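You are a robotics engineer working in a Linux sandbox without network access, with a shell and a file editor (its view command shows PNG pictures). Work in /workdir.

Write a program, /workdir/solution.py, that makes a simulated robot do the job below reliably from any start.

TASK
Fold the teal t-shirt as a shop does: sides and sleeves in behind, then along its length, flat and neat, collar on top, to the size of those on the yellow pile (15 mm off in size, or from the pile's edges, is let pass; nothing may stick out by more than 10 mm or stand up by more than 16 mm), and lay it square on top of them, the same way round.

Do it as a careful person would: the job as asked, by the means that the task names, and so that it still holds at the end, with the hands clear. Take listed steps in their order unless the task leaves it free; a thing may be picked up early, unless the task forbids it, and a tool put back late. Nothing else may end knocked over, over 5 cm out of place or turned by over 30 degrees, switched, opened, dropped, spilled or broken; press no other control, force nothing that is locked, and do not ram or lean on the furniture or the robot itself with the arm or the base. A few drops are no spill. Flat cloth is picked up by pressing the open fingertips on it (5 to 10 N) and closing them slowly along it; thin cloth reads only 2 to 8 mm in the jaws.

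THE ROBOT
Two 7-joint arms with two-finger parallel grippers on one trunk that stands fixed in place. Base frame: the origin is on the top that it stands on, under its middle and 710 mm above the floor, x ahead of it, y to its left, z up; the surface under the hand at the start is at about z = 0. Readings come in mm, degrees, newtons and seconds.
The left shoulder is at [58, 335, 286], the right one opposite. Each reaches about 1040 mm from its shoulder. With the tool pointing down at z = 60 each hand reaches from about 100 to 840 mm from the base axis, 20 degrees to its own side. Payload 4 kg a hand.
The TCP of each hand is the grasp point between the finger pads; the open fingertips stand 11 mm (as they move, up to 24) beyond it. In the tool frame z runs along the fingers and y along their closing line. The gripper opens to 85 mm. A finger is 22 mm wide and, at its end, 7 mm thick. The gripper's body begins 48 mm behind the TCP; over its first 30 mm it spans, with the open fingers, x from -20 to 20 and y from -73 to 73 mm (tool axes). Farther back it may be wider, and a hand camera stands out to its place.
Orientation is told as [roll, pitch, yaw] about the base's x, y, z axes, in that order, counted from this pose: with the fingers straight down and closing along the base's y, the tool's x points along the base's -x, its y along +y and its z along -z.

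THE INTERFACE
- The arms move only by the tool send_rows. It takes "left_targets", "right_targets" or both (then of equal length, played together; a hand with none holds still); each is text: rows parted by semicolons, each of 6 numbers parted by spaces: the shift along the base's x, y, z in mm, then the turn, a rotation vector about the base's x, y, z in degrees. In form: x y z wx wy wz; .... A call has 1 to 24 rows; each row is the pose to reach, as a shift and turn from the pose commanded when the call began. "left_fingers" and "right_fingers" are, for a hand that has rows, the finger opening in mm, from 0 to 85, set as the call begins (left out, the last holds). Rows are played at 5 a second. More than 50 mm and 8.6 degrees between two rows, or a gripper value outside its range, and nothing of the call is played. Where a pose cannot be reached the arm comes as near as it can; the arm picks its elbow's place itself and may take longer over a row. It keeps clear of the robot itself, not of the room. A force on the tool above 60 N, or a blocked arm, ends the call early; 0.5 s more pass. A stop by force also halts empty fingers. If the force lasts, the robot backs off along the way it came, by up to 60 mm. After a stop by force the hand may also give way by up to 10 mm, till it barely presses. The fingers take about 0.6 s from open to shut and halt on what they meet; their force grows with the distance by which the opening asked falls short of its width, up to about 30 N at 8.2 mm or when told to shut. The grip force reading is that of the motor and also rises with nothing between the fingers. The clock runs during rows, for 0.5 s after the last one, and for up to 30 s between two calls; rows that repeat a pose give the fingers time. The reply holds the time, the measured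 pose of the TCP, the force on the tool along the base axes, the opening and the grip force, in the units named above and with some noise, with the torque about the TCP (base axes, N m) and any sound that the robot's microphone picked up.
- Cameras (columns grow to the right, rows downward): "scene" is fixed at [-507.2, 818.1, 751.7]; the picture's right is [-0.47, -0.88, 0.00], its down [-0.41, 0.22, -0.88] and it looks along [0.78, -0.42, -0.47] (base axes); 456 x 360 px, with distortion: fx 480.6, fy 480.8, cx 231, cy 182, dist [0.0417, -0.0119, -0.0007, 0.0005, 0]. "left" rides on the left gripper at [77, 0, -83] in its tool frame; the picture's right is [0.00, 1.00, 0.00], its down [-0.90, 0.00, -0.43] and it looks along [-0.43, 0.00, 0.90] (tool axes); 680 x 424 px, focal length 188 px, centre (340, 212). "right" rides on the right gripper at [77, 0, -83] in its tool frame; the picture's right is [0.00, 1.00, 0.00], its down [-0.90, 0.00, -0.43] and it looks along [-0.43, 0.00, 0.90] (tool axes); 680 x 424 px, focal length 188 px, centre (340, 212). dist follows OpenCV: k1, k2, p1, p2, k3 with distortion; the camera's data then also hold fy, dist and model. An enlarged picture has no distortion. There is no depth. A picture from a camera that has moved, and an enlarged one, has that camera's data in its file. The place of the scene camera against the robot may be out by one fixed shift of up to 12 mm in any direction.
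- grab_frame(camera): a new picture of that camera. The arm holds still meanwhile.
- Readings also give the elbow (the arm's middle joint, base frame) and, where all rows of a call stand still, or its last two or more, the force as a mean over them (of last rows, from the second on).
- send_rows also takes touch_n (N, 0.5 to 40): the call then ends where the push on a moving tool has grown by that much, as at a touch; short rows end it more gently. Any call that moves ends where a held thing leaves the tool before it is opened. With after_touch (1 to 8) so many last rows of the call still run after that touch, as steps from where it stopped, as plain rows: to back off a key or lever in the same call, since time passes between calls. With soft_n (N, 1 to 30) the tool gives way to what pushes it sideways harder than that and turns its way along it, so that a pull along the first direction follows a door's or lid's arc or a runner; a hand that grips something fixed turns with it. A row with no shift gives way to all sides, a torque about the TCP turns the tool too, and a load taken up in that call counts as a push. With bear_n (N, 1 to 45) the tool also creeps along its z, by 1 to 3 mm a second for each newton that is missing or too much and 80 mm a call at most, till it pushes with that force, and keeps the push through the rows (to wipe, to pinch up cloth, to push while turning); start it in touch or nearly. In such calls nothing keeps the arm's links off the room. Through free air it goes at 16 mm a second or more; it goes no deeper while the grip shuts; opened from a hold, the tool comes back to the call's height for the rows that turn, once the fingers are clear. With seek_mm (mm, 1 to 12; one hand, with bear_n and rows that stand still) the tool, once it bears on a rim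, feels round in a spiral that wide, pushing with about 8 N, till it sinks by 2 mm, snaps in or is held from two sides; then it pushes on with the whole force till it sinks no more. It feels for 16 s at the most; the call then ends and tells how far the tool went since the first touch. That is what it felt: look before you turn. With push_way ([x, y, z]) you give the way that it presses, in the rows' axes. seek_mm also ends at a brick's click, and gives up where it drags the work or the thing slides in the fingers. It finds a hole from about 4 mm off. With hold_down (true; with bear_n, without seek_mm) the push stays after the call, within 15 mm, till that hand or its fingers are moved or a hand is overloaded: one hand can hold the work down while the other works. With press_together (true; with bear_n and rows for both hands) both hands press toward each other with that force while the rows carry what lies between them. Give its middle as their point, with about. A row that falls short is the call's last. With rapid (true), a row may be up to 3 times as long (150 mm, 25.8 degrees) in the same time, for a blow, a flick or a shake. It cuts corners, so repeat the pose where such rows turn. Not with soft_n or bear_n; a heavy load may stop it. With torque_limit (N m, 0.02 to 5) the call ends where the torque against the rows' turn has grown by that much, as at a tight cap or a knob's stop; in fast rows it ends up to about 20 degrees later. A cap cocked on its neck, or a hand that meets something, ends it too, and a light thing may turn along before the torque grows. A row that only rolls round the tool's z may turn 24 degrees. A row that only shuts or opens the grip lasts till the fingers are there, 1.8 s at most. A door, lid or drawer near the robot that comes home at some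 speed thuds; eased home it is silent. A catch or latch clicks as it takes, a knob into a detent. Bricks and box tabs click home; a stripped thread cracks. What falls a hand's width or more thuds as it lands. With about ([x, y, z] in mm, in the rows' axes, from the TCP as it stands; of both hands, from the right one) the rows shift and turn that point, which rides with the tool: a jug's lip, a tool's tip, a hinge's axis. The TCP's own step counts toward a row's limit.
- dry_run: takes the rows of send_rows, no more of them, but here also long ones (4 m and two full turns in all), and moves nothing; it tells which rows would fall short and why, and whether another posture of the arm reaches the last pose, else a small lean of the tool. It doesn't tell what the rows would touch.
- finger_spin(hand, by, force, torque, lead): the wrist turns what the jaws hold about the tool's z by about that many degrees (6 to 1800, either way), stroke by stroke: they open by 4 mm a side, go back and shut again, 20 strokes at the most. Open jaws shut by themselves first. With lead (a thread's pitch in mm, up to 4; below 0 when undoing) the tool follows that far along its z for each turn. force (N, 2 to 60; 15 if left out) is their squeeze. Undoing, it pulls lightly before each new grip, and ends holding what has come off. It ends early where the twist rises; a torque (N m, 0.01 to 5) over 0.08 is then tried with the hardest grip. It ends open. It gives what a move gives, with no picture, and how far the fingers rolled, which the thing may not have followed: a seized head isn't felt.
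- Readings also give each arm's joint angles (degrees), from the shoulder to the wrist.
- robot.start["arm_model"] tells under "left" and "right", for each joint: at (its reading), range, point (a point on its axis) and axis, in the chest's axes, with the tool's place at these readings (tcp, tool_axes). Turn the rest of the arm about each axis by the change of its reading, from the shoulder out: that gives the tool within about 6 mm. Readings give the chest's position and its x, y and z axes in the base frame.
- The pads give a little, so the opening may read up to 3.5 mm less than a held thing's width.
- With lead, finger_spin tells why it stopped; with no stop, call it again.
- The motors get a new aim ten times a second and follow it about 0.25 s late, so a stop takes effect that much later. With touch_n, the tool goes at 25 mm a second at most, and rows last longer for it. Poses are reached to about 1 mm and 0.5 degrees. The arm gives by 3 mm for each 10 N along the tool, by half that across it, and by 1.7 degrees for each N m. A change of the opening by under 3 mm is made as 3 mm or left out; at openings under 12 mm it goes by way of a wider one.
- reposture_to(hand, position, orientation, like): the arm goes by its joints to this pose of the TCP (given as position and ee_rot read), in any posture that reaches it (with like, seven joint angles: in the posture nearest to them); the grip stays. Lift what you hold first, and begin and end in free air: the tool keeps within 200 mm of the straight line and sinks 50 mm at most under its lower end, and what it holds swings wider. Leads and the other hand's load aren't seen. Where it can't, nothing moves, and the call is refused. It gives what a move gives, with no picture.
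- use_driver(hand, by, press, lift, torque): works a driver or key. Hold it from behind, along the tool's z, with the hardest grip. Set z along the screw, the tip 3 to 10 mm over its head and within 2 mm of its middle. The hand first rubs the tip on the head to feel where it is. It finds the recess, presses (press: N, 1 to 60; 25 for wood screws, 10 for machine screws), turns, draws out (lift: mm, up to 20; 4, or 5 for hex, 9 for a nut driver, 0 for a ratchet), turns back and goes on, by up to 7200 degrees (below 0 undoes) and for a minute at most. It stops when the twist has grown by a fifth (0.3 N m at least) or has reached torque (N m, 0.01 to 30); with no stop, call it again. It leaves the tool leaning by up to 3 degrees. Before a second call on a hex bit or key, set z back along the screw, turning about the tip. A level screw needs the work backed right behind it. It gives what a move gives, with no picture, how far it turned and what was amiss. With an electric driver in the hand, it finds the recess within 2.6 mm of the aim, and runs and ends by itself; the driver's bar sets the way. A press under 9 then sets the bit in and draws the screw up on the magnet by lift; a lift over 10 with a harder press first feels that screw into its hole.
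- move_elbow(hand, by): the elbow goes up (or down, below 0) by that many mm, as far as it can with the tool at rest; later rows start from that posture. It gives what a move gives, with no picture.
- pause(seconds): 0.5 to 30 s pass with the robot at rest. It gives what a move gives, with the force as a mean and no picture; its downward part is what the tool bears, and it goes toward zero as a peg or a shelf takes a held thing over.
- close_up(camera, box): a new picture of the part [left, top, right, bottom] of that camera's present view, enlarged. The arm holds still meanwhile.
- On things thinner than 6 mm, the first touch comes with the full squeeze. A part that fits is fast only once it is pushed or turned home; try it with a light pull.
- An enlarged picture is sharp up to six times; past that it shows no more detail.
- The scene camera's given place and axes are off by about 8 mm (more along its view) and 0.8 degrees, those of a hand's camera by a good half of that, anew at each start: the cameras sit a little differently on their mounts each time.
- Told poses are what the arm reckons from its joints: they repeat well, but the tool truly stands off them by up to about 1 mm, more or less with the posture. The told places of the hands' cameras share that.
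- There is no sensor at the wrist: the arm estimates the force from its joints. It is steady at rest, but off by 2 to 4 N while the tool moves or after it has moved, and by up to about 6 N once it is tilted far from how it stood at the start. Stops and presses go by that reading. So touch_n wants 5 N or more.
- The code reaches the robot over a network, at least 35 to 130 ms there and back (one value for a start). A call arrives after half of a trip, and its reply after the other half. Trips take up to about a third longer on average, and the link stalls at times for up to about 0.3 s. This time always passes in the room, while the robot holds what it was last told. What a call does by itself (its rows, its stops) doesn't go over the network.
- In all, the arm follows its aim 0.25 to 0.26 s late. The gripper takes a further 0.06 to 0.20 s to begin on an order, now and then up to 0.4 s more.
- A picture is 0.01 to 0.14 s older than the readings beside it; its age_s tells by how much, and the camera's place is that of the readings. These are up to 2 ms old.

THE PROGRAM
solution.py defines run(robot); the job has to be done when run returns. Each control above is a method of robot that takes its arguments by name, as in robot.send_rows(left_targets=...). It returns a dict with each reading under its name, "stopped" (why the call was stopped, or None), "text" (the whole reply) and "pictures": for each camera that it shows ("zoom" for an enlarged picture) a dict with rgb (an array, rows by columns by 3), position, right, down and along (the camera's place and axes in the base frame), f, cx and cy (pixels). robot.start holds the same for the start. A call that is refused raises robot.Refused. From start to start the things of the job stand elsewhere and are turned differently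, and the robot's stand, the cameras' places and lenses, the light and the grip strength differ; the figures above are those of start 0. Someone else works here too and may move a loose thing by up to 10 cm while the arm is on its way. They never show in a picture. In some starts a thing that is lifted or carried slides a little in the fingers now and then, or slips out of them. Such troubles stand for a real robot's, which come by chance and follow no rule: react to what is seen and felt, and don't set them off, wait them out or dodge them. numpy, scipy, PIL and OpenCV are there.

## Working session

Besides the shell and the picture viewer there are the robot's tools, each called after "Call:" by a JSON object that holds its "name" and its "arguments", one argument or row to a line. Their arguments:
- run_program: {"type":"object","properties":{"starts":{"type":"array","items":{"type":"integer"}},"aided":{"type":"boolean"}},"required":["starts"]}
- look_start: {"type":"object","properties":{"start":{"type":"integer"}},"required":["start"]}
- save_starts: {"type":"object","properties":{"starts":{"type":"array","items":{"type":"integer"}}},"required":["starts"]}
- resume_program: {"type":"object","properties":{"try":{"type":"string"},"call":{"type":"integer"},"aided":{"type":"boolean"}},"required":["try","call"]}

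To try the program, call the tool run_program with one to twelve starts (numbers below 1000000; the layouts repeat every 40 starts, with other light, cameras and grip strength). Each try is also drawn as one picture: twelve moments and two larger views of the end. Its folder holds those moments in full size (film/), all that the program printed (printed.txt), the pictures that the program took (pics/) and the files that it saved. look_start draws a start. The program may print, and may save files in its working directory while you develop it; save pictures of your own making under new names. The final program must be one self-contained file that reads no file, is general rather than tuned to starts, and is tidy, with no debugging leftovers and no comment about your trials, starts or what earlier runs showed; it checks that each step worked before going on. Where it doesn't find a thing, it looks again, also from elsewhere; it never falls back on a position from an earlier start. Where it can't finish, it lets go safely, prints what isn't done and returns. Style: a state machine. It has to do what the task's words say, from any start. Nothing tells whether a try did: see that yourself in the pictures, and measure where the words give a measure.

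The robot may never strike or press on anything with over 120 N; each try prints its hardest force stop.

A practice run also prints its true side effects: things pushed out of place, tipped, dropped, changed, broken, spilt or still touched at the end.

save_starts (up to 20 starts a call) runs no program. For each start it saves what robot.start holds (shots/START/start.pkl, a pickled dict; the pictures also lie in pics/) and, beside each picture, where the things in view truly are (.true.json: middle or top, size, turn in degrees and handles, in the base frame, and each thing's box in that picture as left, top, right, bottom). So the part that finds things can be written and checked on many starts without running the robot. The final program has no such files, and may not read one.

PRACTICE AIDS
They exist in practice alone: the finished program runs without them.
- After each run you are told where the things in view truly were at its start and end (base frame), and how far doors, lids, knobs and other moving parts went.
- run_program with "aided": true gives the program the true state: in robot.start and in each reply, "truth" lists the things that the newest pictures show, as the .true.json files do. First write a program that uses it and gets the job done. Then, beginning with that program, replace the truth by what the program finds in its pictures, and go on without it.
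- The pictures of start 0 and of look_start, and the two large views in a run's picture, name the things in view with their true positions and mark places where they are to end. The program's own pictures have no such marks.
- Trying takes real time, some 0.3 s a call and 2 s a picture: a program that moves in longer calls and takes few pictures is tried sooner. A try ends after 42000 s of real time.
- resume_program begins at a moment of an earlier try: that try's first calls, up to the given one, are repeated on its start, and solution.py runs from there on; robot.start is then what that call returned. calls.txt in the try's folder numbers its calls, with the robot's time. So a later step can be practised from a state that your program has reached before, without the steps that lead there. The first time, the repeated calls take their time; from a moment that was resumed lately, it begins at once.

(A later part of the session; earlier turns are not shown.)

```bash
cd /workdir; cat solution.py
```

```text
"""Fold the teal t-shirt and lay it on the yellow pile.

The shirt lies face up, so each fold is made by pinching the crease with both hands, lifting it
and laying the loose part under. The two sides are folded on the table. The length fold is made
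on the pile itself, and the packet is then patted flat and measured. A pile that both hands cannot
reach well is pushed nearer first, and pushed back afterwards. Lengths are in mm, angles in degrees.
"""
import itertools

import cv2
import numpy as np
from scipy import ndimage, optimize
from scipy.sparse import csgraph
from scipy.spatial import ConvexHull
from scipy.spatial.transform import Rotation

HANDS = ("left", "right")
X_AXIS, Y_AXIS, UP = np.eye(3)
TOOL_DOWN = np.diag([-1.0, 1.0, -1.0])


class Setback(Exception):
    """A step did not do what it should."""


# ---------------------------------------------------------------- geometry

def turn(axis, degrees):
    """Rotation matrices about one unit axis, for an angle or an array of angles."""
    skew = np.cross(np.eye(3), axis)
    angle = np.radians(np.asarray(degrees, float))[..., None, None]
    return np.eye(3) + np.sin(angle) * skew + (1 - np.cos(angle)) * (skew @ skew)


def tool_axes(heading, roll=0.0, pitch=0.0, flip=0):
    """Tool axes for jaws that close across `heading`.

    The hand rolls about the heading, pitches about its closing line, and `flip`
    puts its camera on the other side.
    """
    return (turn(UP, heading) @ turn(X_AXIS, roll) @ turn(Y_AXIS, pitch)
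            @ turn(UP, 180.0 * flip) @ TOOL_DOWN)


def wrap(degrees):
    return (degrees + 180.0) % 360.0 - 180.0


def bearing(vector):
    return float(np.degrees(np.arctan2(vector[1], vector[0])))


def other_hand(hand):
    return HANDS[hand == "left"]


def short_of(value, least):
    return np.maximum(least - value, 0.0)


class Frame:
    """A place on the table: u runs along `heading`, v to the left of it."""

    def __init__(self, origin, heading):
        self.origin = np.array([origin[0], origin[1], 0.0])
        self.heading = wrap(float(heading))
        self.axes = turn(UP, heading)

    def at(self, u, v, z=0.0):
        return self.origin + np.stack(np.broadcast_arrays(u, v, z), -1) @ self.axes.T

    def local(self, points):
        return (np.asarray(points) - self.origin) @ self.axes

    def moved(self, u, v, by=0.0):
        return Frame(self.at(u, v), self.heading + by)

    def box(self, low, high, z=0.0):
        """The corners and the middle of a level rectangle."""
        return self.at(*np.array([*itertools.product(*zip(low, high)), np.add(low, high) / 2]).T, z)


def segment_gaps(first, second):
    """Distances between all segments of two sets, shaped (..., n, 2, 3) and (..., m, 2, 3)."""
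    a, b = first[..., :, None, 0, :], second[..., None, :, 0, :]
    d, e = first[..., :, None, 1, :] - a, second[..., None, :, 1, :] - b
    r = a - b
    dd, ee, de, dr, er = (np.einsum("...i,...i", p, q)
                          for p, q in ((d, d), (e, e), (d, e), (d, r), (e, r)))
    s = np.clip((de * er - dr * ee) / (dd * ee - de * de + 1e-6), 0, 1)
    t = np.clip((de * s + er) / ee, 0, 1)
    s = np.clip((de * t - dr) / dd, 0, 1)
    return np.linalg.norm(r + s[..., None] * d - t[..., None] * e, axis=-1)


# ---------------------------------------------------------------- the arms

WRIST_LENGTH = 309.5
# Capsules round an arm: column, upper arm, forearm, wrist, camera, plug, knuckles, fingers.
LIMB_RADII = np.array([50.0, 55.0, 50.0, 45.0, 36.0, 24.0, 26.0, 20.0])
HAND_LIMBS = np.array([[[0, 0, -WRIST_LENGTH], [0, 0, -100]], [[70, 0, -100], [55, 0, -150]],
                       [[-40, 0, -100], [-40, 0, -110]], [[0, -42, -52], [0, 42, -52]],
                       [[0, 0, -40], [0, 0, 0]]], float)
# The camera post between the arms: foot, bracket and pole.
POST_RADII = np.array([48.0, 32.0, 20.0])
POST = np.array([[[0, 0, 0], [0, 0, 40]], [[45, 0, 85], [-90, 0, 85]],
                 [[0, 0, 85], [-260, 0, 1115]]], float)


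class Chain:
    """One arm's kinematics, worked out for many postures at once."""

    def __init__(self, start, hand):
        model = start["arm_model"][hand]
        chest, axes = np.array(start["chest position"], float), np.array(start["chest axes"], float)
        self.at, self.limits = np.array(model["at"], float), np.array(model["range"], float)
        self.points = np.array(model["point"]) @ axes + chest
        self.axes = np.array(model["axis"]) @ axes
        self.axes /= np.linalg.norm(self.axes, axis=1)[:, None]
        self.tcp = np.array(model["tcp"]) @ axes + chest
        self.tool = (np.array(model["tool_axes"]) @ axes).T
        self.foot = self.points[0] * [1, 1, 0]

    def forward(self, joints):
        """TCP, tool axes, and each joint's point and axis."""
        rotation, shift, points, axes = np.eye(3), np.zeros(joints.shape[:-1] + (3,)), [], []
        for i, (point, axis) in enumerate(zip(self.points, self.axes)):
            points.append(rotation @ point + shift)
            axes.append(np.broadcast_to(rotation @ axis, shift.shape))
            rotation = rotation @ turn(axis, joints[..., i] - self.at[i])
            shift = points[-1] - rotation @ point
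        return rotation @ self.tcp + shift, rotation @ self.tool, np.stack(points, -2), np.stack(axes, -2)

    def follow(self, joints, position, axes, rounds=2, swivel=None):
        """The least joint motion that reaches a pose; `swivel` fixes the upper arm's turn."""
        for _ in range(rounds):
            tcp, tool, points, pivots = self.forward(joints)
            twist = 0.5 * np.cross(tool, axes, axis=-2).sum(-1)
            error = np.concatenate([(position - tcp) / 400, twist], -1)
            jacobian = np.concatenate([np.cross(pivots, tcp[:, None] - points) / 400, pivots], -1)
            if swivel is not None:
                error = np.column_stack([error, np.radians(swivel - joints[:, 2])])
                jacobian = np.concatenate([jacobian, np.tile(np.eye(7)[:, 2:3], (len(joints), 1, 1))], -1)
            gram = jacobian.swapaxes(1, 2) @ jacobian + 1e-4 * np.eye(error.shape[1])
            step = (jacobian @ np.linalg.solve(gram, error[..., None]))[..., 0]
            joints = joints + np.degrees(step / np.maximum(1, np.abs(step).max(1, keepdims=True) / 0.5))
        return joints

    def posture(self, position, axes, swivel):
        """Elbow-up postures for the given poses."""
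        wrist = position - WRIST_LENGTH * axes[:, :, 2] - self.foot
        joints = np.tile([0.0, 35, 0, 80, 0, 55, 0], (len(axes), 1))
        joints[:, 0] = np.degrees(np.arctan2(wrist[:, 1], wrist[:, 0])) * self.axes[0, 2]
        _, tool, _, pivots = self.forward(joints)
        sine = np.einsum("ni,ni->n", np.cross(tool[:, :, 1], axes[:, :, 1]), pivots[:, 6])
        joints[:, 6] = np.degrees(np.arctan2(sine, np.einsum("ni,ni->n", tool[:, :, 1], axes[:, :, 1])))
        return wrap(self.follow(joints, position, axes, 9, swivel))

    def limbs(self, joints):
        """The end points of the arm's capsules, and its TCP."""
        tcp, tool, points, _ = self.forward(joints)
        nodes = np.stack([np.broadcast_to(self.foot, tcp.shape)] + [points[..., i, :] for i in (1, 3, 5)], -2)
        hand = tcp[..., None, None, :] + HAND_LIMBS @ tool.swapaxes(-1, -2)[..., None, :, :]
        return np.concatenate([np.stack([nodes[..., :-1, :], nodes[..., 1:, :]], -2), hand], -3), tcp

    def clearance(self, limbs):
        """How far another arm's limbs keep from the upright line through this arm's shoulder."""
        line = self.foot + np.array([[0 * UP, 550 * UP]])
        return (segment_gaps(line, limbs) - LIMB_RADII).min((-1, -2))


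class Room:
    """The space that the arms keep to: over the work and round their own feet."""

    def __init__(self, chains, things=()):
        ring = turn(UP, np.arange(0, 360, 30)) @ X_AXIS
        self.feet = [chain.foot for chain in chains.values()]
        spots = [foot + 190 * ring for foot in self.feet]
        spots += [point + margin * ring for points, margin in things for point in points]
        self.walls = ConvexHull(np.concatenate(spots)[:, :2]).equations

    def depth(self, points):
        return -(points[..., :2] @ self.walls[:, :2].T + self.walls[:, 2]).max(-1)


def arm_trouble(chain, joints, limbs, room):
    """How far postures break the margins to the joint limits, the table, the room and the post."""
    slack = np.minimum(joints - chain.limits[:, 0], chain.limits[:, 1] - joints)
    low = limbs[..., 1:7, :, 2].min(-1) - LIMB_RADII[1:7]
    inside = room.depth(limbs[..., 1:, :, :]).min(-1) - LIMB_RADII[1:]
    post = segment_gaps(limbs[..., 1:, :, :], POST) - LIMB_RADII[1:, None] - POST_RADII
    own = segment_gaps(limbs[..., 3:, :, :], limbs[..., :2, :, :]) - LIMB_RADII[3:, None] - LIMB_RADII[:2]
    return (2 * short_of(slack, np.array([6, 6, 6, 4, 6, 6, 6])).sum(-1) + 2 * short_of(joints[..., 3], 22)
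            + short_of(low.min(-1), 20) + 0.5 * short_of(inside.min(-1), 0)
            + short_of(post.min((-1, -2)), 22) + short_of(own.min((-1, -2)), 18))


def gap_between(left, right):
    return (segment_gaps(left, right) - LIMB_RADII[:, None] - LIMB_RADII).min((-1, -2))


# ---------------------------------------------------------------- planning a two-handed stroke

ARM_GAP = 22.0
SLIGHT_TROUBLE, MOST_TROUBLE = 5.0, 18.0  # How far, in mm, a move may eat into its margins.
FINGER_WIDTH = 22.0
SHUT_REACH, OPEN_REACH = 24.0, 11.0  # How far the fingertips stand beyond the TCP.
# A hand that rolls winds cloth round its fingertip, and, once it leans over the cloth, round the whole finger.
TIP_RADIUS, FINGER_RADIUS, LEANING_ROLL = 5.0, 16.0, -10.0


class Stroke:
    """The way of the fingertips: of two grips `span` apart on one crease, or of one hand if that is 0.

    A key is (frame, z, lean, stage). The crease lies along the frame's u with its middle at the
    origin, and the cloth is laid down toward -v. `lean` raises the grip at +u over the other.
    `stage` runs from 0 (pinch) over 1 (lifted) and 2 (carried) to 3 (laid down). A hand that ends
    rolled over the laid cloth stays higher by `relief` for each degree, so that its knuckle keeps off it.
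    """

    def __init__(self, span, keys, swing=0.0, relief=0.0, pitch=0.0, reach=SHUT_REACH, step=60.0):
        self.span, self.swing, self.relief, self.pitch, self.reach = span, swing, relief, pitch, reach
        table = np.array([[*frame.origin[:2], z, frame.heading, lean, stage] for frame, z, lean, stage in keys])
        table[:, 3] = np.unwrap(table[:, 3], period=360)
        rows, self.key_rows = [table[0]], [0]
        for a, b in zip(table, table[1:]):
            count = max(1, int(np.ceil(max(np.linalg.norm((b - a)[:3]) / step, abs(b - a)[3] / 6))))
            rows.extend(np.linspace(a, b, count + 1)[1:])
            self.key_rows.append(len(rows) - 1)
        rows = np.array(rows)
        self.middle, self.heading, self.lean, self.stage = rows[:, :3], rows[:, 3], rows[:, 4], rows[:, 5]

    def poses(self, style, hand, numbers):
        """TCP positions and tool axes of one hand, for each set of `numbers`."""
        end, flip = style[hand]
        _, pitch, pitch_change, *rolls = numbers[:, :6].T if hand == "left" else numbers[:, 6:12].T
        blend = np.array([np.interp(self.stage, range(4), row) for row in np.eye(4)])
        roll = np.column_stack(rolls) @ blend[1:]
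        pitch = self.pitch + pitch[:, None] + pitch_change[:, None] * np.clip(self.stage - 1, 0, 1)
        swing = np.sin(np.pi * np.clip(self.stage - 1, 0, 1))[:, None] * numbers[:, None, 12:14] * self.swing
        along = turn(UP, self.heading) @ X_AXIS * self.span + self.lean[:, None] * UP
        axes = tool_axes(self.heading, roll, pitch, flip)
        tips = self.middle + end * along / 2 + np.pad(swing, ((0, 0), (0, 0), (0, 1)))
        leaning = short_of(roll, LEANING_ROLL)
        tips += np.radians(FINGER_RADIUS * leaning - TIP_RADIUS * roll)[..., None] * (turn(UP, self.heading) @ Y_AXIS)
        tips[..., 2] += FINGER_WIDTH / 2 * np.abs(axes[..., 2, 0]) + self.relief * leaning * blend[3]
        return tips - self.reach * axes[..., 2], axes


class Plan:
    """A stroke, with the poses and postures that carry it out."""

    def __init__(self, planner, stroke, style, numbers, room):
        self.stroke, self.style, self.numbers = stroke, style, numbers
        (self.trouble,), joints = planner.roll_out(stroke, style, numbers[None], room)
        self.cost = self.trouble + numbers ** 2 @ planner.PRICE
        self.joints = {hand: track[0] for hand, track in joints.items()}
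        self.poses = {hand: list(zip(*(part[0] for part in stroke.poses(style, hand, numbers[None]))))
                      for hand in style}

    def between(self, first, last):
        """Both hands' poses after key `first`, up to key `last`."""
        rows = self.stroke.key_rows
        return {hand: poses[rows[first] + 1:rows[last] + 1] for hand, poses in self.poses.items()}


class Planner:
    """Finds how the hands must lean, and the postures to begin in, for a stroke to be within reach."""

    # For each hand: swivel, pitch, its change in the carry, and roll at stages 1 to 3. Then the carry's swing.
    SPREAD = np.array([20, 22, 8, 15, 20, 20] * 2 + [12, 12], float)
    BOUND = np.array([70, 55, 45, 50, 55, 55] * 2 + [45, 45], float)
    PRICE = np.array([0.2, 1.0, 4.0, 0.4, 1.0, 0.8] * 2 + [0.2, 0.2]) / 400

    def __init__(self, chains):
        self.chains = chains
        self.random = np.random.default_rng(0)

    def roll_out(self, stroke, style, numbers, room):
        """Trouble along the stroke, and each hand's joints, for each set of numbers."""
        trouble, limbs, joints = 0.0, {}, {}
        for hand in style:
            chain, index = self.chains[hand], HANDS.index(hand)
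            position, axes = stroke.poses(style, hand, numbers)
            track = [chain.posture(position[:, 0], axes[:, 0], numbers[:, 6 * index])]
            for row in range(1, position.shape[1]):
                track.append(chain.follow(track[-1], position[:, row], axes[:, row]))
            joints[hand] = np.stack(track, 1)
            limbs[hand], tcp = chain.limbs(joints[hand])
            haste = np.abs(np.diff(joints[hand], axis=1, prepend=joints[hand][:, :1])).max(-1)
            trouble = trouble + (arm_trouble(chain, joints[hand], limbs[hand], room)
                                 + short_of(1.5, np.linalg.norm(tcp - position, axis=-1))
                                 + short_of(22, haste))
        if len(style) == 2:
            trouble = trouble + short_of(gap_between(*limbs.values()), ARM_GAP)
        else:
            trouble = trouble + short_of(self.chains[other_hand(hand)].clearance(limbs[hand]), 110)
        return 0.7 * trouble.max(1) + 0.6 * trouble.mean(1), joints

    def improve(self, stroke, room, search, rounds, count=70):
        """Cross-entropy search that goes on from an earlier one."""
        for _ in range(rounds):
< truncated lines 303-951 >
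... = [], self.lookers, []
        for _ in range(2):
            view, hand, yaw = self.look(self.shirt.at(*surround(SHIRT, 15), 3), hands, yaws)
            outline, _ = trace(view, Sheet(self.shirt, (-130, -370), (530, 370), 3, 1.5), TEAL)
            shirt, share = fit_shape(outline, self.shirt, SHIRT)
            if share < 0.45 or (sightings and shift_between(shirt, self.shirt, SHIRT) > 35):
                self.views = [view]
                raise Setback("the shirt is not where it was seen")
            sightings.append((view, outline))
            self.shirt, hands, yaws = shirt, [hand], [yaw]
        self.eyes.corrections[hand], self.shirt = calibrate(sightings, self.shirt)
        self.known["shirt"] = self.shirt.at(*SHIRT.T), 130
        return self.find_pile

    def find_pile(self):
        """Place the pile; the camera that sees it best is calibrated while the shirt still lies flat."""
        self.pile = self.pile or self.search(YELLOW, PILE, PILE_RIM)
        hand = self.locate_pile(favour=8)
        if hand not in self.eyes.corrections:
            self.lookers = [hand]
            return self.measure_shirt
        self.after_setback = self.check_shirt
        return self.fold_first_side

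    def locate_pile(self, favour=40):
        """Measure the top shirt of the pile, following it if it has been moved; tells which hand looked."""
        for attempt in range(4):
            middle = self.pile.moved(PILE_MIDDLE, 0)
            self.known[f"pile {len(self.known)}"] = self.pile.box(PILE_LOW, PILE_HIGH), 150
            view, hand, _ = self.look(middle.box((-125, -125), (125, 125), PILE_TOP), favour=favour)
            outline, seen = trace(view, Sheet(middle, (-260, -260), (260, 260), PILE_RIM, 1.5), YELLOW)
            if len(outline) > 30:
                self.pile, share = fit_pile(outline, middle.heading)
                if share > 0.7 and seen > 0.7 and np.linalg.norm(middle.local(self.pile.at(PILE_MIDDLE, 0))) < 30:
                    return hand
            if attempt or len(outline) <= 30:
                self.views = [view]
                self.pile = self.search(YELLOW, PILE, PILE_RIM)
        raise Setback("the yellow pile cannot be made out")

    def new_place(self, frame, shape, colour, z):
        """Where a shape has been moved to, as both hands see it from where they are; None if it lies at `frame`."""
        sheet, parts = Sheet(frame, shape.min(0) - 130, shape.max(0) + 130, z, 2), []
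        for view in map(self.eyes.take, HANDS):
            points, _ = trace(view, sheet, colour)
            parts.append(points[np.linalg.norm(points - view.eye, axis=1) < 2 * (view.eye[2] - z)])
        outline = np.vstack(parts)
        if len(outline) < 50:
            return None
        found, _ = fit_shape(outline, frame, shape)
        before, after = (np.mean(np.abs(distances(place.local(outline), shape)) > 14) for place in (frame, found))
        moved = before > 0.5 or (before - after > 0.14 and shift_between(found, frame, shape) > 18)
        return found if moved else None

    def check_shirt(self):
        """Look at the shirt, tell how far it is folded, and go on from there."""
        yaws = []
        for _ in range(3):
            view, _, yaw = self.look(self.shirt.at(*surround(self.forms[self.folds], 35), 8), unlike=yaws)
            outline, seen = trace(view, Sheet(self.shirt, (-200, -420), (600, 420), 3 + 3 * self.folds, 1.5), TEAL)
            if len(outline) < 30:
                self.views = [view]
                self.shirt = self.search(TEAL, self.forms[self.folds], 6)
                continue
            sheet = Sheet(self.shirt, (-200, -420), (600, 420), 6, 5)
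            votes = evidence([view], sheet, TEAL)
            matches = [best_match(votes, sheet, form, range(-40, 41, 4)) for form in self.forms]
            self.folds = int(np.argmax([overlap for _, _, overlap in matches]))
            frame, _, overlap = matches[self.folds]
            self.shirt, _ = fit_shape(outline, frame, self.forms[self.folds])
            self.known[f"shirt {self.folds}"] = self.shirt.at(*self.forms[self.folds].T), 110
            if seen > 0.85:
                break
            yaws.append(yaw)
        if seen < 0.5:
            raise Setback("the shirt cannot be made out")
        if overlap < 0.7:
            raise Setback("the shirt lies in a heap")
        if self.folds == 0:
            return self.fold_first_side
        if self.folds == 1:
            open_half = outline[self.side * self.shirt.local(outline)[:, 1] < 20]
            self.shirt, _ = fit_shape(open_half, self.shirt, SHIRT)
            return self.fold_second_side
        offset, slope = np.mean([edge_line(self.shirt.local(outline), side, 20, 350) for side in (-1, 1)], 0)
        self.shirt = self.shirt.moved(0, offset, bearing((1, slope)))
        return self.measure_pile

    def measure_pile(self):
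        self.locate_pile()
        return self.fold_onto_pile

    # ---- handling the cloth

    def reach(self, plan):
        """Bring the hands to where a plan begins."""
        if plan.trouble > MOST_TROUBLE:
            raise Setback("the work is out of the arms' reach")
        goals = {hand: track[0] for hand, track in plan.joints.items()}
        if len(goals) == 1:
            (hand, track), = plan.joints.items()
            goals.update(self.rig.aside(hand, self.rig.chains[hand].limbs(track)[0], self.room))
        self.rig.travel(*self.rig.route(goals, self.room))
        self.plan = plan

    def grip(self, plan, opening, force, thickness):
        """Pinch the cloth with both hands, if it still lies where it was seen."""
        rig, shape = self.rig, self.forms[self.folds]
        self.reach(plan)
        down = {hand: poses[-1] for hand, poses in plan.between(0, 1).items()}
        rig.play({hand: [(position + 50 * UP, axes)] for hand, (position, axes) in down.items()}, opening)
        seen_twice = self.doubted and shift_between(self.doubted, self.shirt, shape) < 10
        if not seen_twice and self.new_place(self.shirt, shape, TEAL, 3 + 3 * self.folds):
            self.doubted = self.shirt
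            raise Setback("the shirt has been moved")
        for attempt in range(3):
            empty = [hand for hand in HANDS if hand not in rig.holding]
            if attempt:
                rig.shift(empty, 12 * UP, opening)
                rig.set_fingers(empty, opening + 7 * attempt)
            rig.play({hand: [(down[hand][0] + thickness * UP, down[hand][1])] for hand in empty})
            rig.pinch(empty, min(force + 2 * attempt, 10))
            if len(rig.holding) == 2:
                return rig.play(plan.between(1, 2), step=30)
        raise Setback("the fingers do not catch the cloth")

    def let_go(self, opening):
        self.rig.set_fingers(self.plan.poses, opening)
        self.rig.draw_back(self.plan.poses)
        self.rig.play({hand: poses[-1:] for hand, poses in self.plan.poses.items()})
        self.plan = None

    def let_go_safely(self):
        """Go back along a stroke that was broken off, put the cloth down and lift the hands clear."""
        rig, plan, self.plan = self.rig, self.plan, None
        if not plan:
            return
        hands, lifted = list(plan.poses), plan.stroke.key_rows[2]
        row = int(np.argmin(sum(np.linalg.norm([pose[0] - rig.aim[hand][0] for pose in poses], axis=1)
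                                for hand, poses in plan.poses.items())))
        back = {hand: poses[lifted:row][::-1] for hand, poses in plan.poses.items()}
        steps = [lambda: rig.play(back, step=30)] if rig.holding and row > lifted else []
        steps += [lambda: rig.set_fingers(hands, min(85, 32 + max(map(rig.opening, hands)))),
                  lambda: rig.draw_back(hands),
                  lambda: rig.shift(hands, UP * max(20, 170 - min(rig.aim[hand][0][2] for hand in hands)))]
        for step in steps:
            try:
                step()
            except Setback as setback:
                print(f"while letting go: {setback}")

    # ---- folding

    def fold_side(self, plan):
        self.grip(plan, *SIDE_PINCH)
        self.rig.play(plan.between(2, -2), step=30)
        self.let_go(24)
        self.folds += 1

    def fold_first_side(self):
        """Choose the side, and how far to draw the shirt, so that both side folds are within reach."""
        options = []
        away = -int(np.sign(self.shirt.local(self.pile.origin)[1]))
        for side, drag in ((away, 37), (away, 100), (away, 150), (-away, 37)):
            after = self.shirt.moved(0, side * (drag + 8))
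            plans = [self.planner.plan(stroke, self.room) for stroke in (
                side_stroke(self.shirt, side, FIRST_LINE, first_way(drag)),
                side_stroke(after, -side, SECOND_LINE, SECOND_WAY))]
            options.append((plans[0].cost + plans[1].cost + drag / 60, side, after, plans[0]))
            if min(option[0] for option in options) < 2.5 + drag / 60:
                break
        _, self.side, after, plan = min(options, key=lambda option: option[0])
        self.fold_side(plan)
        self.shirt = after
        return self.check_shirt

    def fold_second_side(self):
        self.fold_side(self.planner.plan(side_stroke(self.shirt, -self.side, SECOND_LINE, SECOND_WAY), self.room))
        self.shirt = self.shirt.moved(0, -self.side * 52)
        return self.check_shirt

    def plan_laying(self):
        """The cost, the plan and the way of the best laying that is within reach."""
        options = []
        for way, price in LAYING_WAYS:
            plan = self.planner.plan(length_stroke(self.shirt, self.side, self.pile, way), self.room)
            options.append((plan.cost + price, plan, way))
            if plan.trouble < 0.5:
                break
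        return min(options, key=lambda option: option[0])

    def fold_onto_pile(self):
        """Lift the strip at the length fold, carry it over the pile and lay it down there."""
        cost, plan, way = self.plan_laying()
        if cost > EASY_COST and self.may_slide:
            self.may_slide, self.slide = False, self.best_slide(cost - SLIDE_PRICE)
            if self.slide:
                return self.slide_pile
        self.grip(plan, *LENGTH_PINCH)
        self.rig.play(plan.between(2, 4), step=30)
        pile = self.new_place(self.pile, PILE, YELLOW, PILE_RIM)
        if pile:
            self.pile, stroke = pile, length_stroke(self.shirt, self.side, pile, way)
            self.plan = plan = Plan(self.planner, stroke, plan.style, plan.numbers, self.room)
            self.rig.play({hand: poses[-1:] for hand, poses in plan.between(3, 4).items()}, step=15)
        self.rig.play(plan.between(4, -2), step=30)
        self.laid, self.after_setback = True, self.check_packet
        self.outcome = "Not done: the shirt is laid down, but has not been seen lying on the pile."
        self.let_go(30)
        return self.pat_flat

    def pat_flat(self):
        plan = self.planner.plan(pat_stroke(self.pile), self.room)
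        self.reach(plan)
        for key in range(0, 3 * len(PATS), 3):
            self.rig.play(plan.between(key, key + 1), PAT_OPENING)
            self.rig.play(plan.between(key + 1, key + 2))
            self.rig.press(plan.poses, PAT_FORCE)
            self.rig.play(plan.between(key + 2, key + 3), 85)
        self.rig.play(plan.between(-2, -1))
        self.plan = None
        return self.check_packet

    def packet_overhang(self):
        """How far the folded shirt reaches beyond the pile's low and high edges, along u and v."""
        yaws = []
        for _ in range(3):
            view, _, yaw = self.look(self.pile.box(PILE_LOW - 28, PILE_HIGH + 28, PACKET_TOP), unlike=yaws)
            outline, seen = trace(view, Sheet(self.pile, (-150, -250), (350, 250), PACKET_TOP, 1), TEAL)
            if seen > 0.6:
                points = self.pile.local(outline)[:, :2]
                return np.array([PILE_LOW - points.min(0), points.max(0) - PILE_HIGH])
            yaws.append(yaw)
        raise Setback("the folded shirt is not seen on the pile")

    def check_packet(self):
        """Measure the folded shirt's edges and size against the pile's."""
        overhang = self.packet_overhang()
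        error = np.abs([*overhang, overhang.sum(0)]).max()
        if error < EDGE_TOLERANCE:
            self.outcome = f"The teal shirt lies folded on the yellow pile, within {error:.0f} mm of its outline."
        else:
            self.outcome = f"Not done: the folded shirt is {error:.0f} mm off the pile's outline."
        return self.return_pile

    # ---- bringing the pile within reach of both hands

    def push(self, plan):
        self.rig.set_fingers(plan.poses, 85)
        self.rig.play(plan.between(0, 2), step=25, touch_n=25)
        self.rig.play(plan.between(2, -1))
        self.plan = None

    def best_slide(self, limit):
        """The push, with the pile's new place, that makes the laying easiest, if any costs less than `limit`."""
        best = None
        for direction, distance in itertools.product((0, 90, 180, 270), (90, 150)):
            pile = pushed(self.pile, direction, distance)
            if not is_free(pile, self.shirt, self.room):
                continue
            plans = [self.planner.plan(stroke, self.room) for stroke in (
                push_stroke(self.pile, direction, distance),
                length_stroke(self.shirt, self.side, pile, LAYING_WAYS[0][0]),
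                push_stroke(pile, (direction + 180) % 360, distance))]
            cost = sum(plan.cost for plan in plans)
            if cost < limit:
                best, limit = (plans[0], pile), cost
        return best

    def slide_pile(self):
        plan, pile = self.slide
        self.reach(plan)
        self.pile_home = self.pile
        self.push(plan)
        self.pile = pile
        return self.measure_pile

    def return_pile(self):
        if not self.pile_home:
            return None
        self.after_setback = self.check_pile
        way = self.pile.local(self.pile_home.at(PILE_MIDDLE, 0)) - (PILE_MIDDLE, 0, 0)
        direction, distance = int(round(bearing(way) / 90)) % 4 * 90, np.abs(way).max()
        plan = self.planner.plan(push_stroke(self.pile, direction, distance), self.room)
        self.reach(plan)
        self.push(plan)
        self.pile = pushed(self.pile, direction, distance)
        return self.check_pile

    def check_pile(self):
        """See that the pile is back in its place; the folded shirt on top of it shows where it is."""
        self.after_setback = self.return_pile
        if self.laid:
            low, high = self.packet_overhang()
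            self.pile = self.pile.moved(*(high - low) / 2)
        else:
            self.locate_pile()
        if shift_between(self.pile, self.pile_home, PILE) > HOME_TOLERANCE:
            raise Setback("the pile is not back in its place")
        self.pile_home = None


def run(robot):
    Job(robot).run()
```

```bash
cd /workdir; cat vw.py mont.py lay.py | head -150; cat runs/036_start2009/printed.txt; cat runs/036_start2009/pics/116_right.json; ls runs/036_start2009/film
```

```text
import sys,glob,pickle,cv2,numpy as np,os
from mont import mont
# vw.py ncols res tag[:k] run...   top-down view of stored looks
def rect(p,o,a,u0,u1,v0,v1,res,z):
    U=np.array([np.cos(np.radians(a)),np.sin(np.radians(a)),0]);V=np.cross([0,0,1],U)
    u,v=np.meshgrid(np.arange(u1,u0,-res),np.arange(v1,v0,-res),indexing='ij')
    d=np.array([o[0],o[1],z])+u[...,None]*U+v[...,None]*V-p['position'];w=d@p['along']
    return cv2.remap(np.ascontiguousarray(p['rgb'][:,:,::-1]),(p['cx']+p['f']*(d@p['right'])/w).astype('f4'),(p['cy']+p['f']*(d@p['down'])/w).astype('f4'),cv2.INTER_LINEAR)
def find(a): return sorted(glob.glob('runs/*'+a))[-1]
if __name__=='__main__':
    n=int(sys.argv[1]);res=float(sys.argv[2]);tag,_,k=sys.argv[3].partition(':');ims=[]
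    for a in sys.argv[4:]:
      for d in sorted(glob.glob('runs/'+a)):
        fs=sorted(glob.glob(d+'/v*_%s.pkl'%tag))
        if not fs: continue
        for kk in (k or '0').split(','):
            r=pickle.load(open(fs[int(kk)],'rb'));T=r['truth'] or []
            t=[t for t in T if t['name'].startswith('teal')];t=t[0] if t else None
            if tag.startswith(('end','check_packet')):
                P=[t for f in sorted(glob.glob(d+'/v*.pkl')) for t in (pickle.load(open(f,'rb'))['truth'] or []) if t['name'].startswith('folded') and t['centre'][2]>20][-1]
                d_=np.array(t['neck'])-t['centre'];a0=np.degrees(np.arctan2(d_[1],d_[0]));a_=a0+(P['yaw']+90-a0+90)%180-90
                im=rect(r['pic'],P['centre'],a_,-140,140,-135,135,res,55)
                cv2.rectangle(im,(int(45/res),int(40.5/res)),(int(225/res),int(239.5/res)),(0,0,255),1)
            else:
                d_=np.array(t['neck'])-t['centre'];a_=np.degrees(np.arctan2(d_[1],d_[0]));hw=135 if 'strip' in tag else 220
                im=rect(r['pic'],t['centre'],a_,-245,215,-hw,hw,res,10)
                if 'strip' in tag:
                    for v in (-82,82): cv2.line(im,(int((hw-v)/res),0),(int((hw-v)/res),im.shape[0]),(0,0,255),1)
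            cv2.putText(im,d.split('start')[-1]+' top %.0f'%t['top_z'],(5,15),0,.5,(0,0,255),1);ims.append(im)
    cv2.imwrite('tmp/m.png',mont(ims,n))
import pickle,numpy as np,cv2,sys
def mont(ims,n):
    h=max(i.shape[0] for i in ims);w=max(i.shape[1] for i in ims)
    ims=[np.pad(i,((0,h-i.shape[0]),(0,w-i.shape[1]),(0,0))) for i in ims]
    while len(ims)%n: ims.append(np.zeros_like(ims[0]))
    return np.vstack([np.hstack(ims[i:i+n]) for i in range(0,len(ims),n)])
if __name__=='__main__':
    rows=[]
    for s in [1,12,18,20,25,36]:
        st=pickle.load(open(f'shots/{s}/start.pkl','rb'))
        r=[]
        for c in ['scene','right','left']:
            im=st['pictures'][c]['rgb'][:,:,::-1].copy()
            im=cv2.resize(im,None,fx=300/im.shape[0],fy=300/im.shape[0],interpolation=cv2.INTER_AREA)
            cv2.putText(im,f'{s} {c}',(5,15),0,0.5,(0,0,255),1)
            r.append(im)
        rows.append(np.hstack(r))
    cv2.imwrite('tmp/m.png',mont(rows,1))
import json,pickle,numpy as np
def things(n): return sum([json.load(open(f'/workdir/shots/{n%40}/pics/000_{c}.true.json'))['things'] for c in ('left','right','scene')],[])
def layout(n):
    T=things(n);t=[t for t in T if t['name'].startswith('teal')][0]
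    c=np.array(t['own_corners']);o=(c[0]+c[1])/2;o[2]=0
    U=np.array(t['neck'])-o;a=np.degrees(np.arctan2(U[1],U[0]))
    P=[p for p in T if p['name'].startswith('folded') and p['centre'][2]>20]
    if not P:
        x,y,b={20:(-112.2,107.1,56.4),23:(-144.7,79.0,47.0)}[n%40];return o,a,np.array([x+96*np.cos(np.radians(b)),y+96*np.sin(np.radians(b)),0]),b
    p=P[0];return o,a,np.array(p['centre'])*[1,1,0],a+(p['yaw']+90-a+90)%180-90
def start(n): return pickle.load(open(f'/workdir/shots/{n%40}/start.pkl','rb'))
if __name__=='__main__':
    for n in range(40):
        o,a,p,b=layout(n);U=np.array([np.cos(np.radians(a)),np.sin(np.radians(a)),0]);V=np.cross([0,0,1],U)
        j=[t for t in things(n) if t['name'].startswith('yellow sham')]
        r=lambda q:'(%4.0f %4.0f)'%((q-o)@U,(q-o)@V)
        print(n,'hem',o[:2].round(),'%.0f'%a,'| pile',None if p is None else (p[:2].round().tolist(),round(b),r(p)),'| box',r(np.array(j[0]['centre'])) if j else None)
The teal shirt lies folded on the yellow pile, within 13 mm of its outline.
{"position": [289.7, 396.0, 346.3], "right": [0.9759, -0.0365, 0.2155], "down": [-0.0588, -0.9934, 0.098], "along": [0.2104, -0.1082, -0.9716], "f": 187.9, "cx": 340.0, "cy": 212.0, "age_s": 0.08}00_0s.png
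01_24s.png
02_51s.png
03_69s.png
04_82s.png
05_103s.png
06_116s.png
07_139s.png
08_170s.png
09_203s.png
10_226s.png
11_246s.png
```

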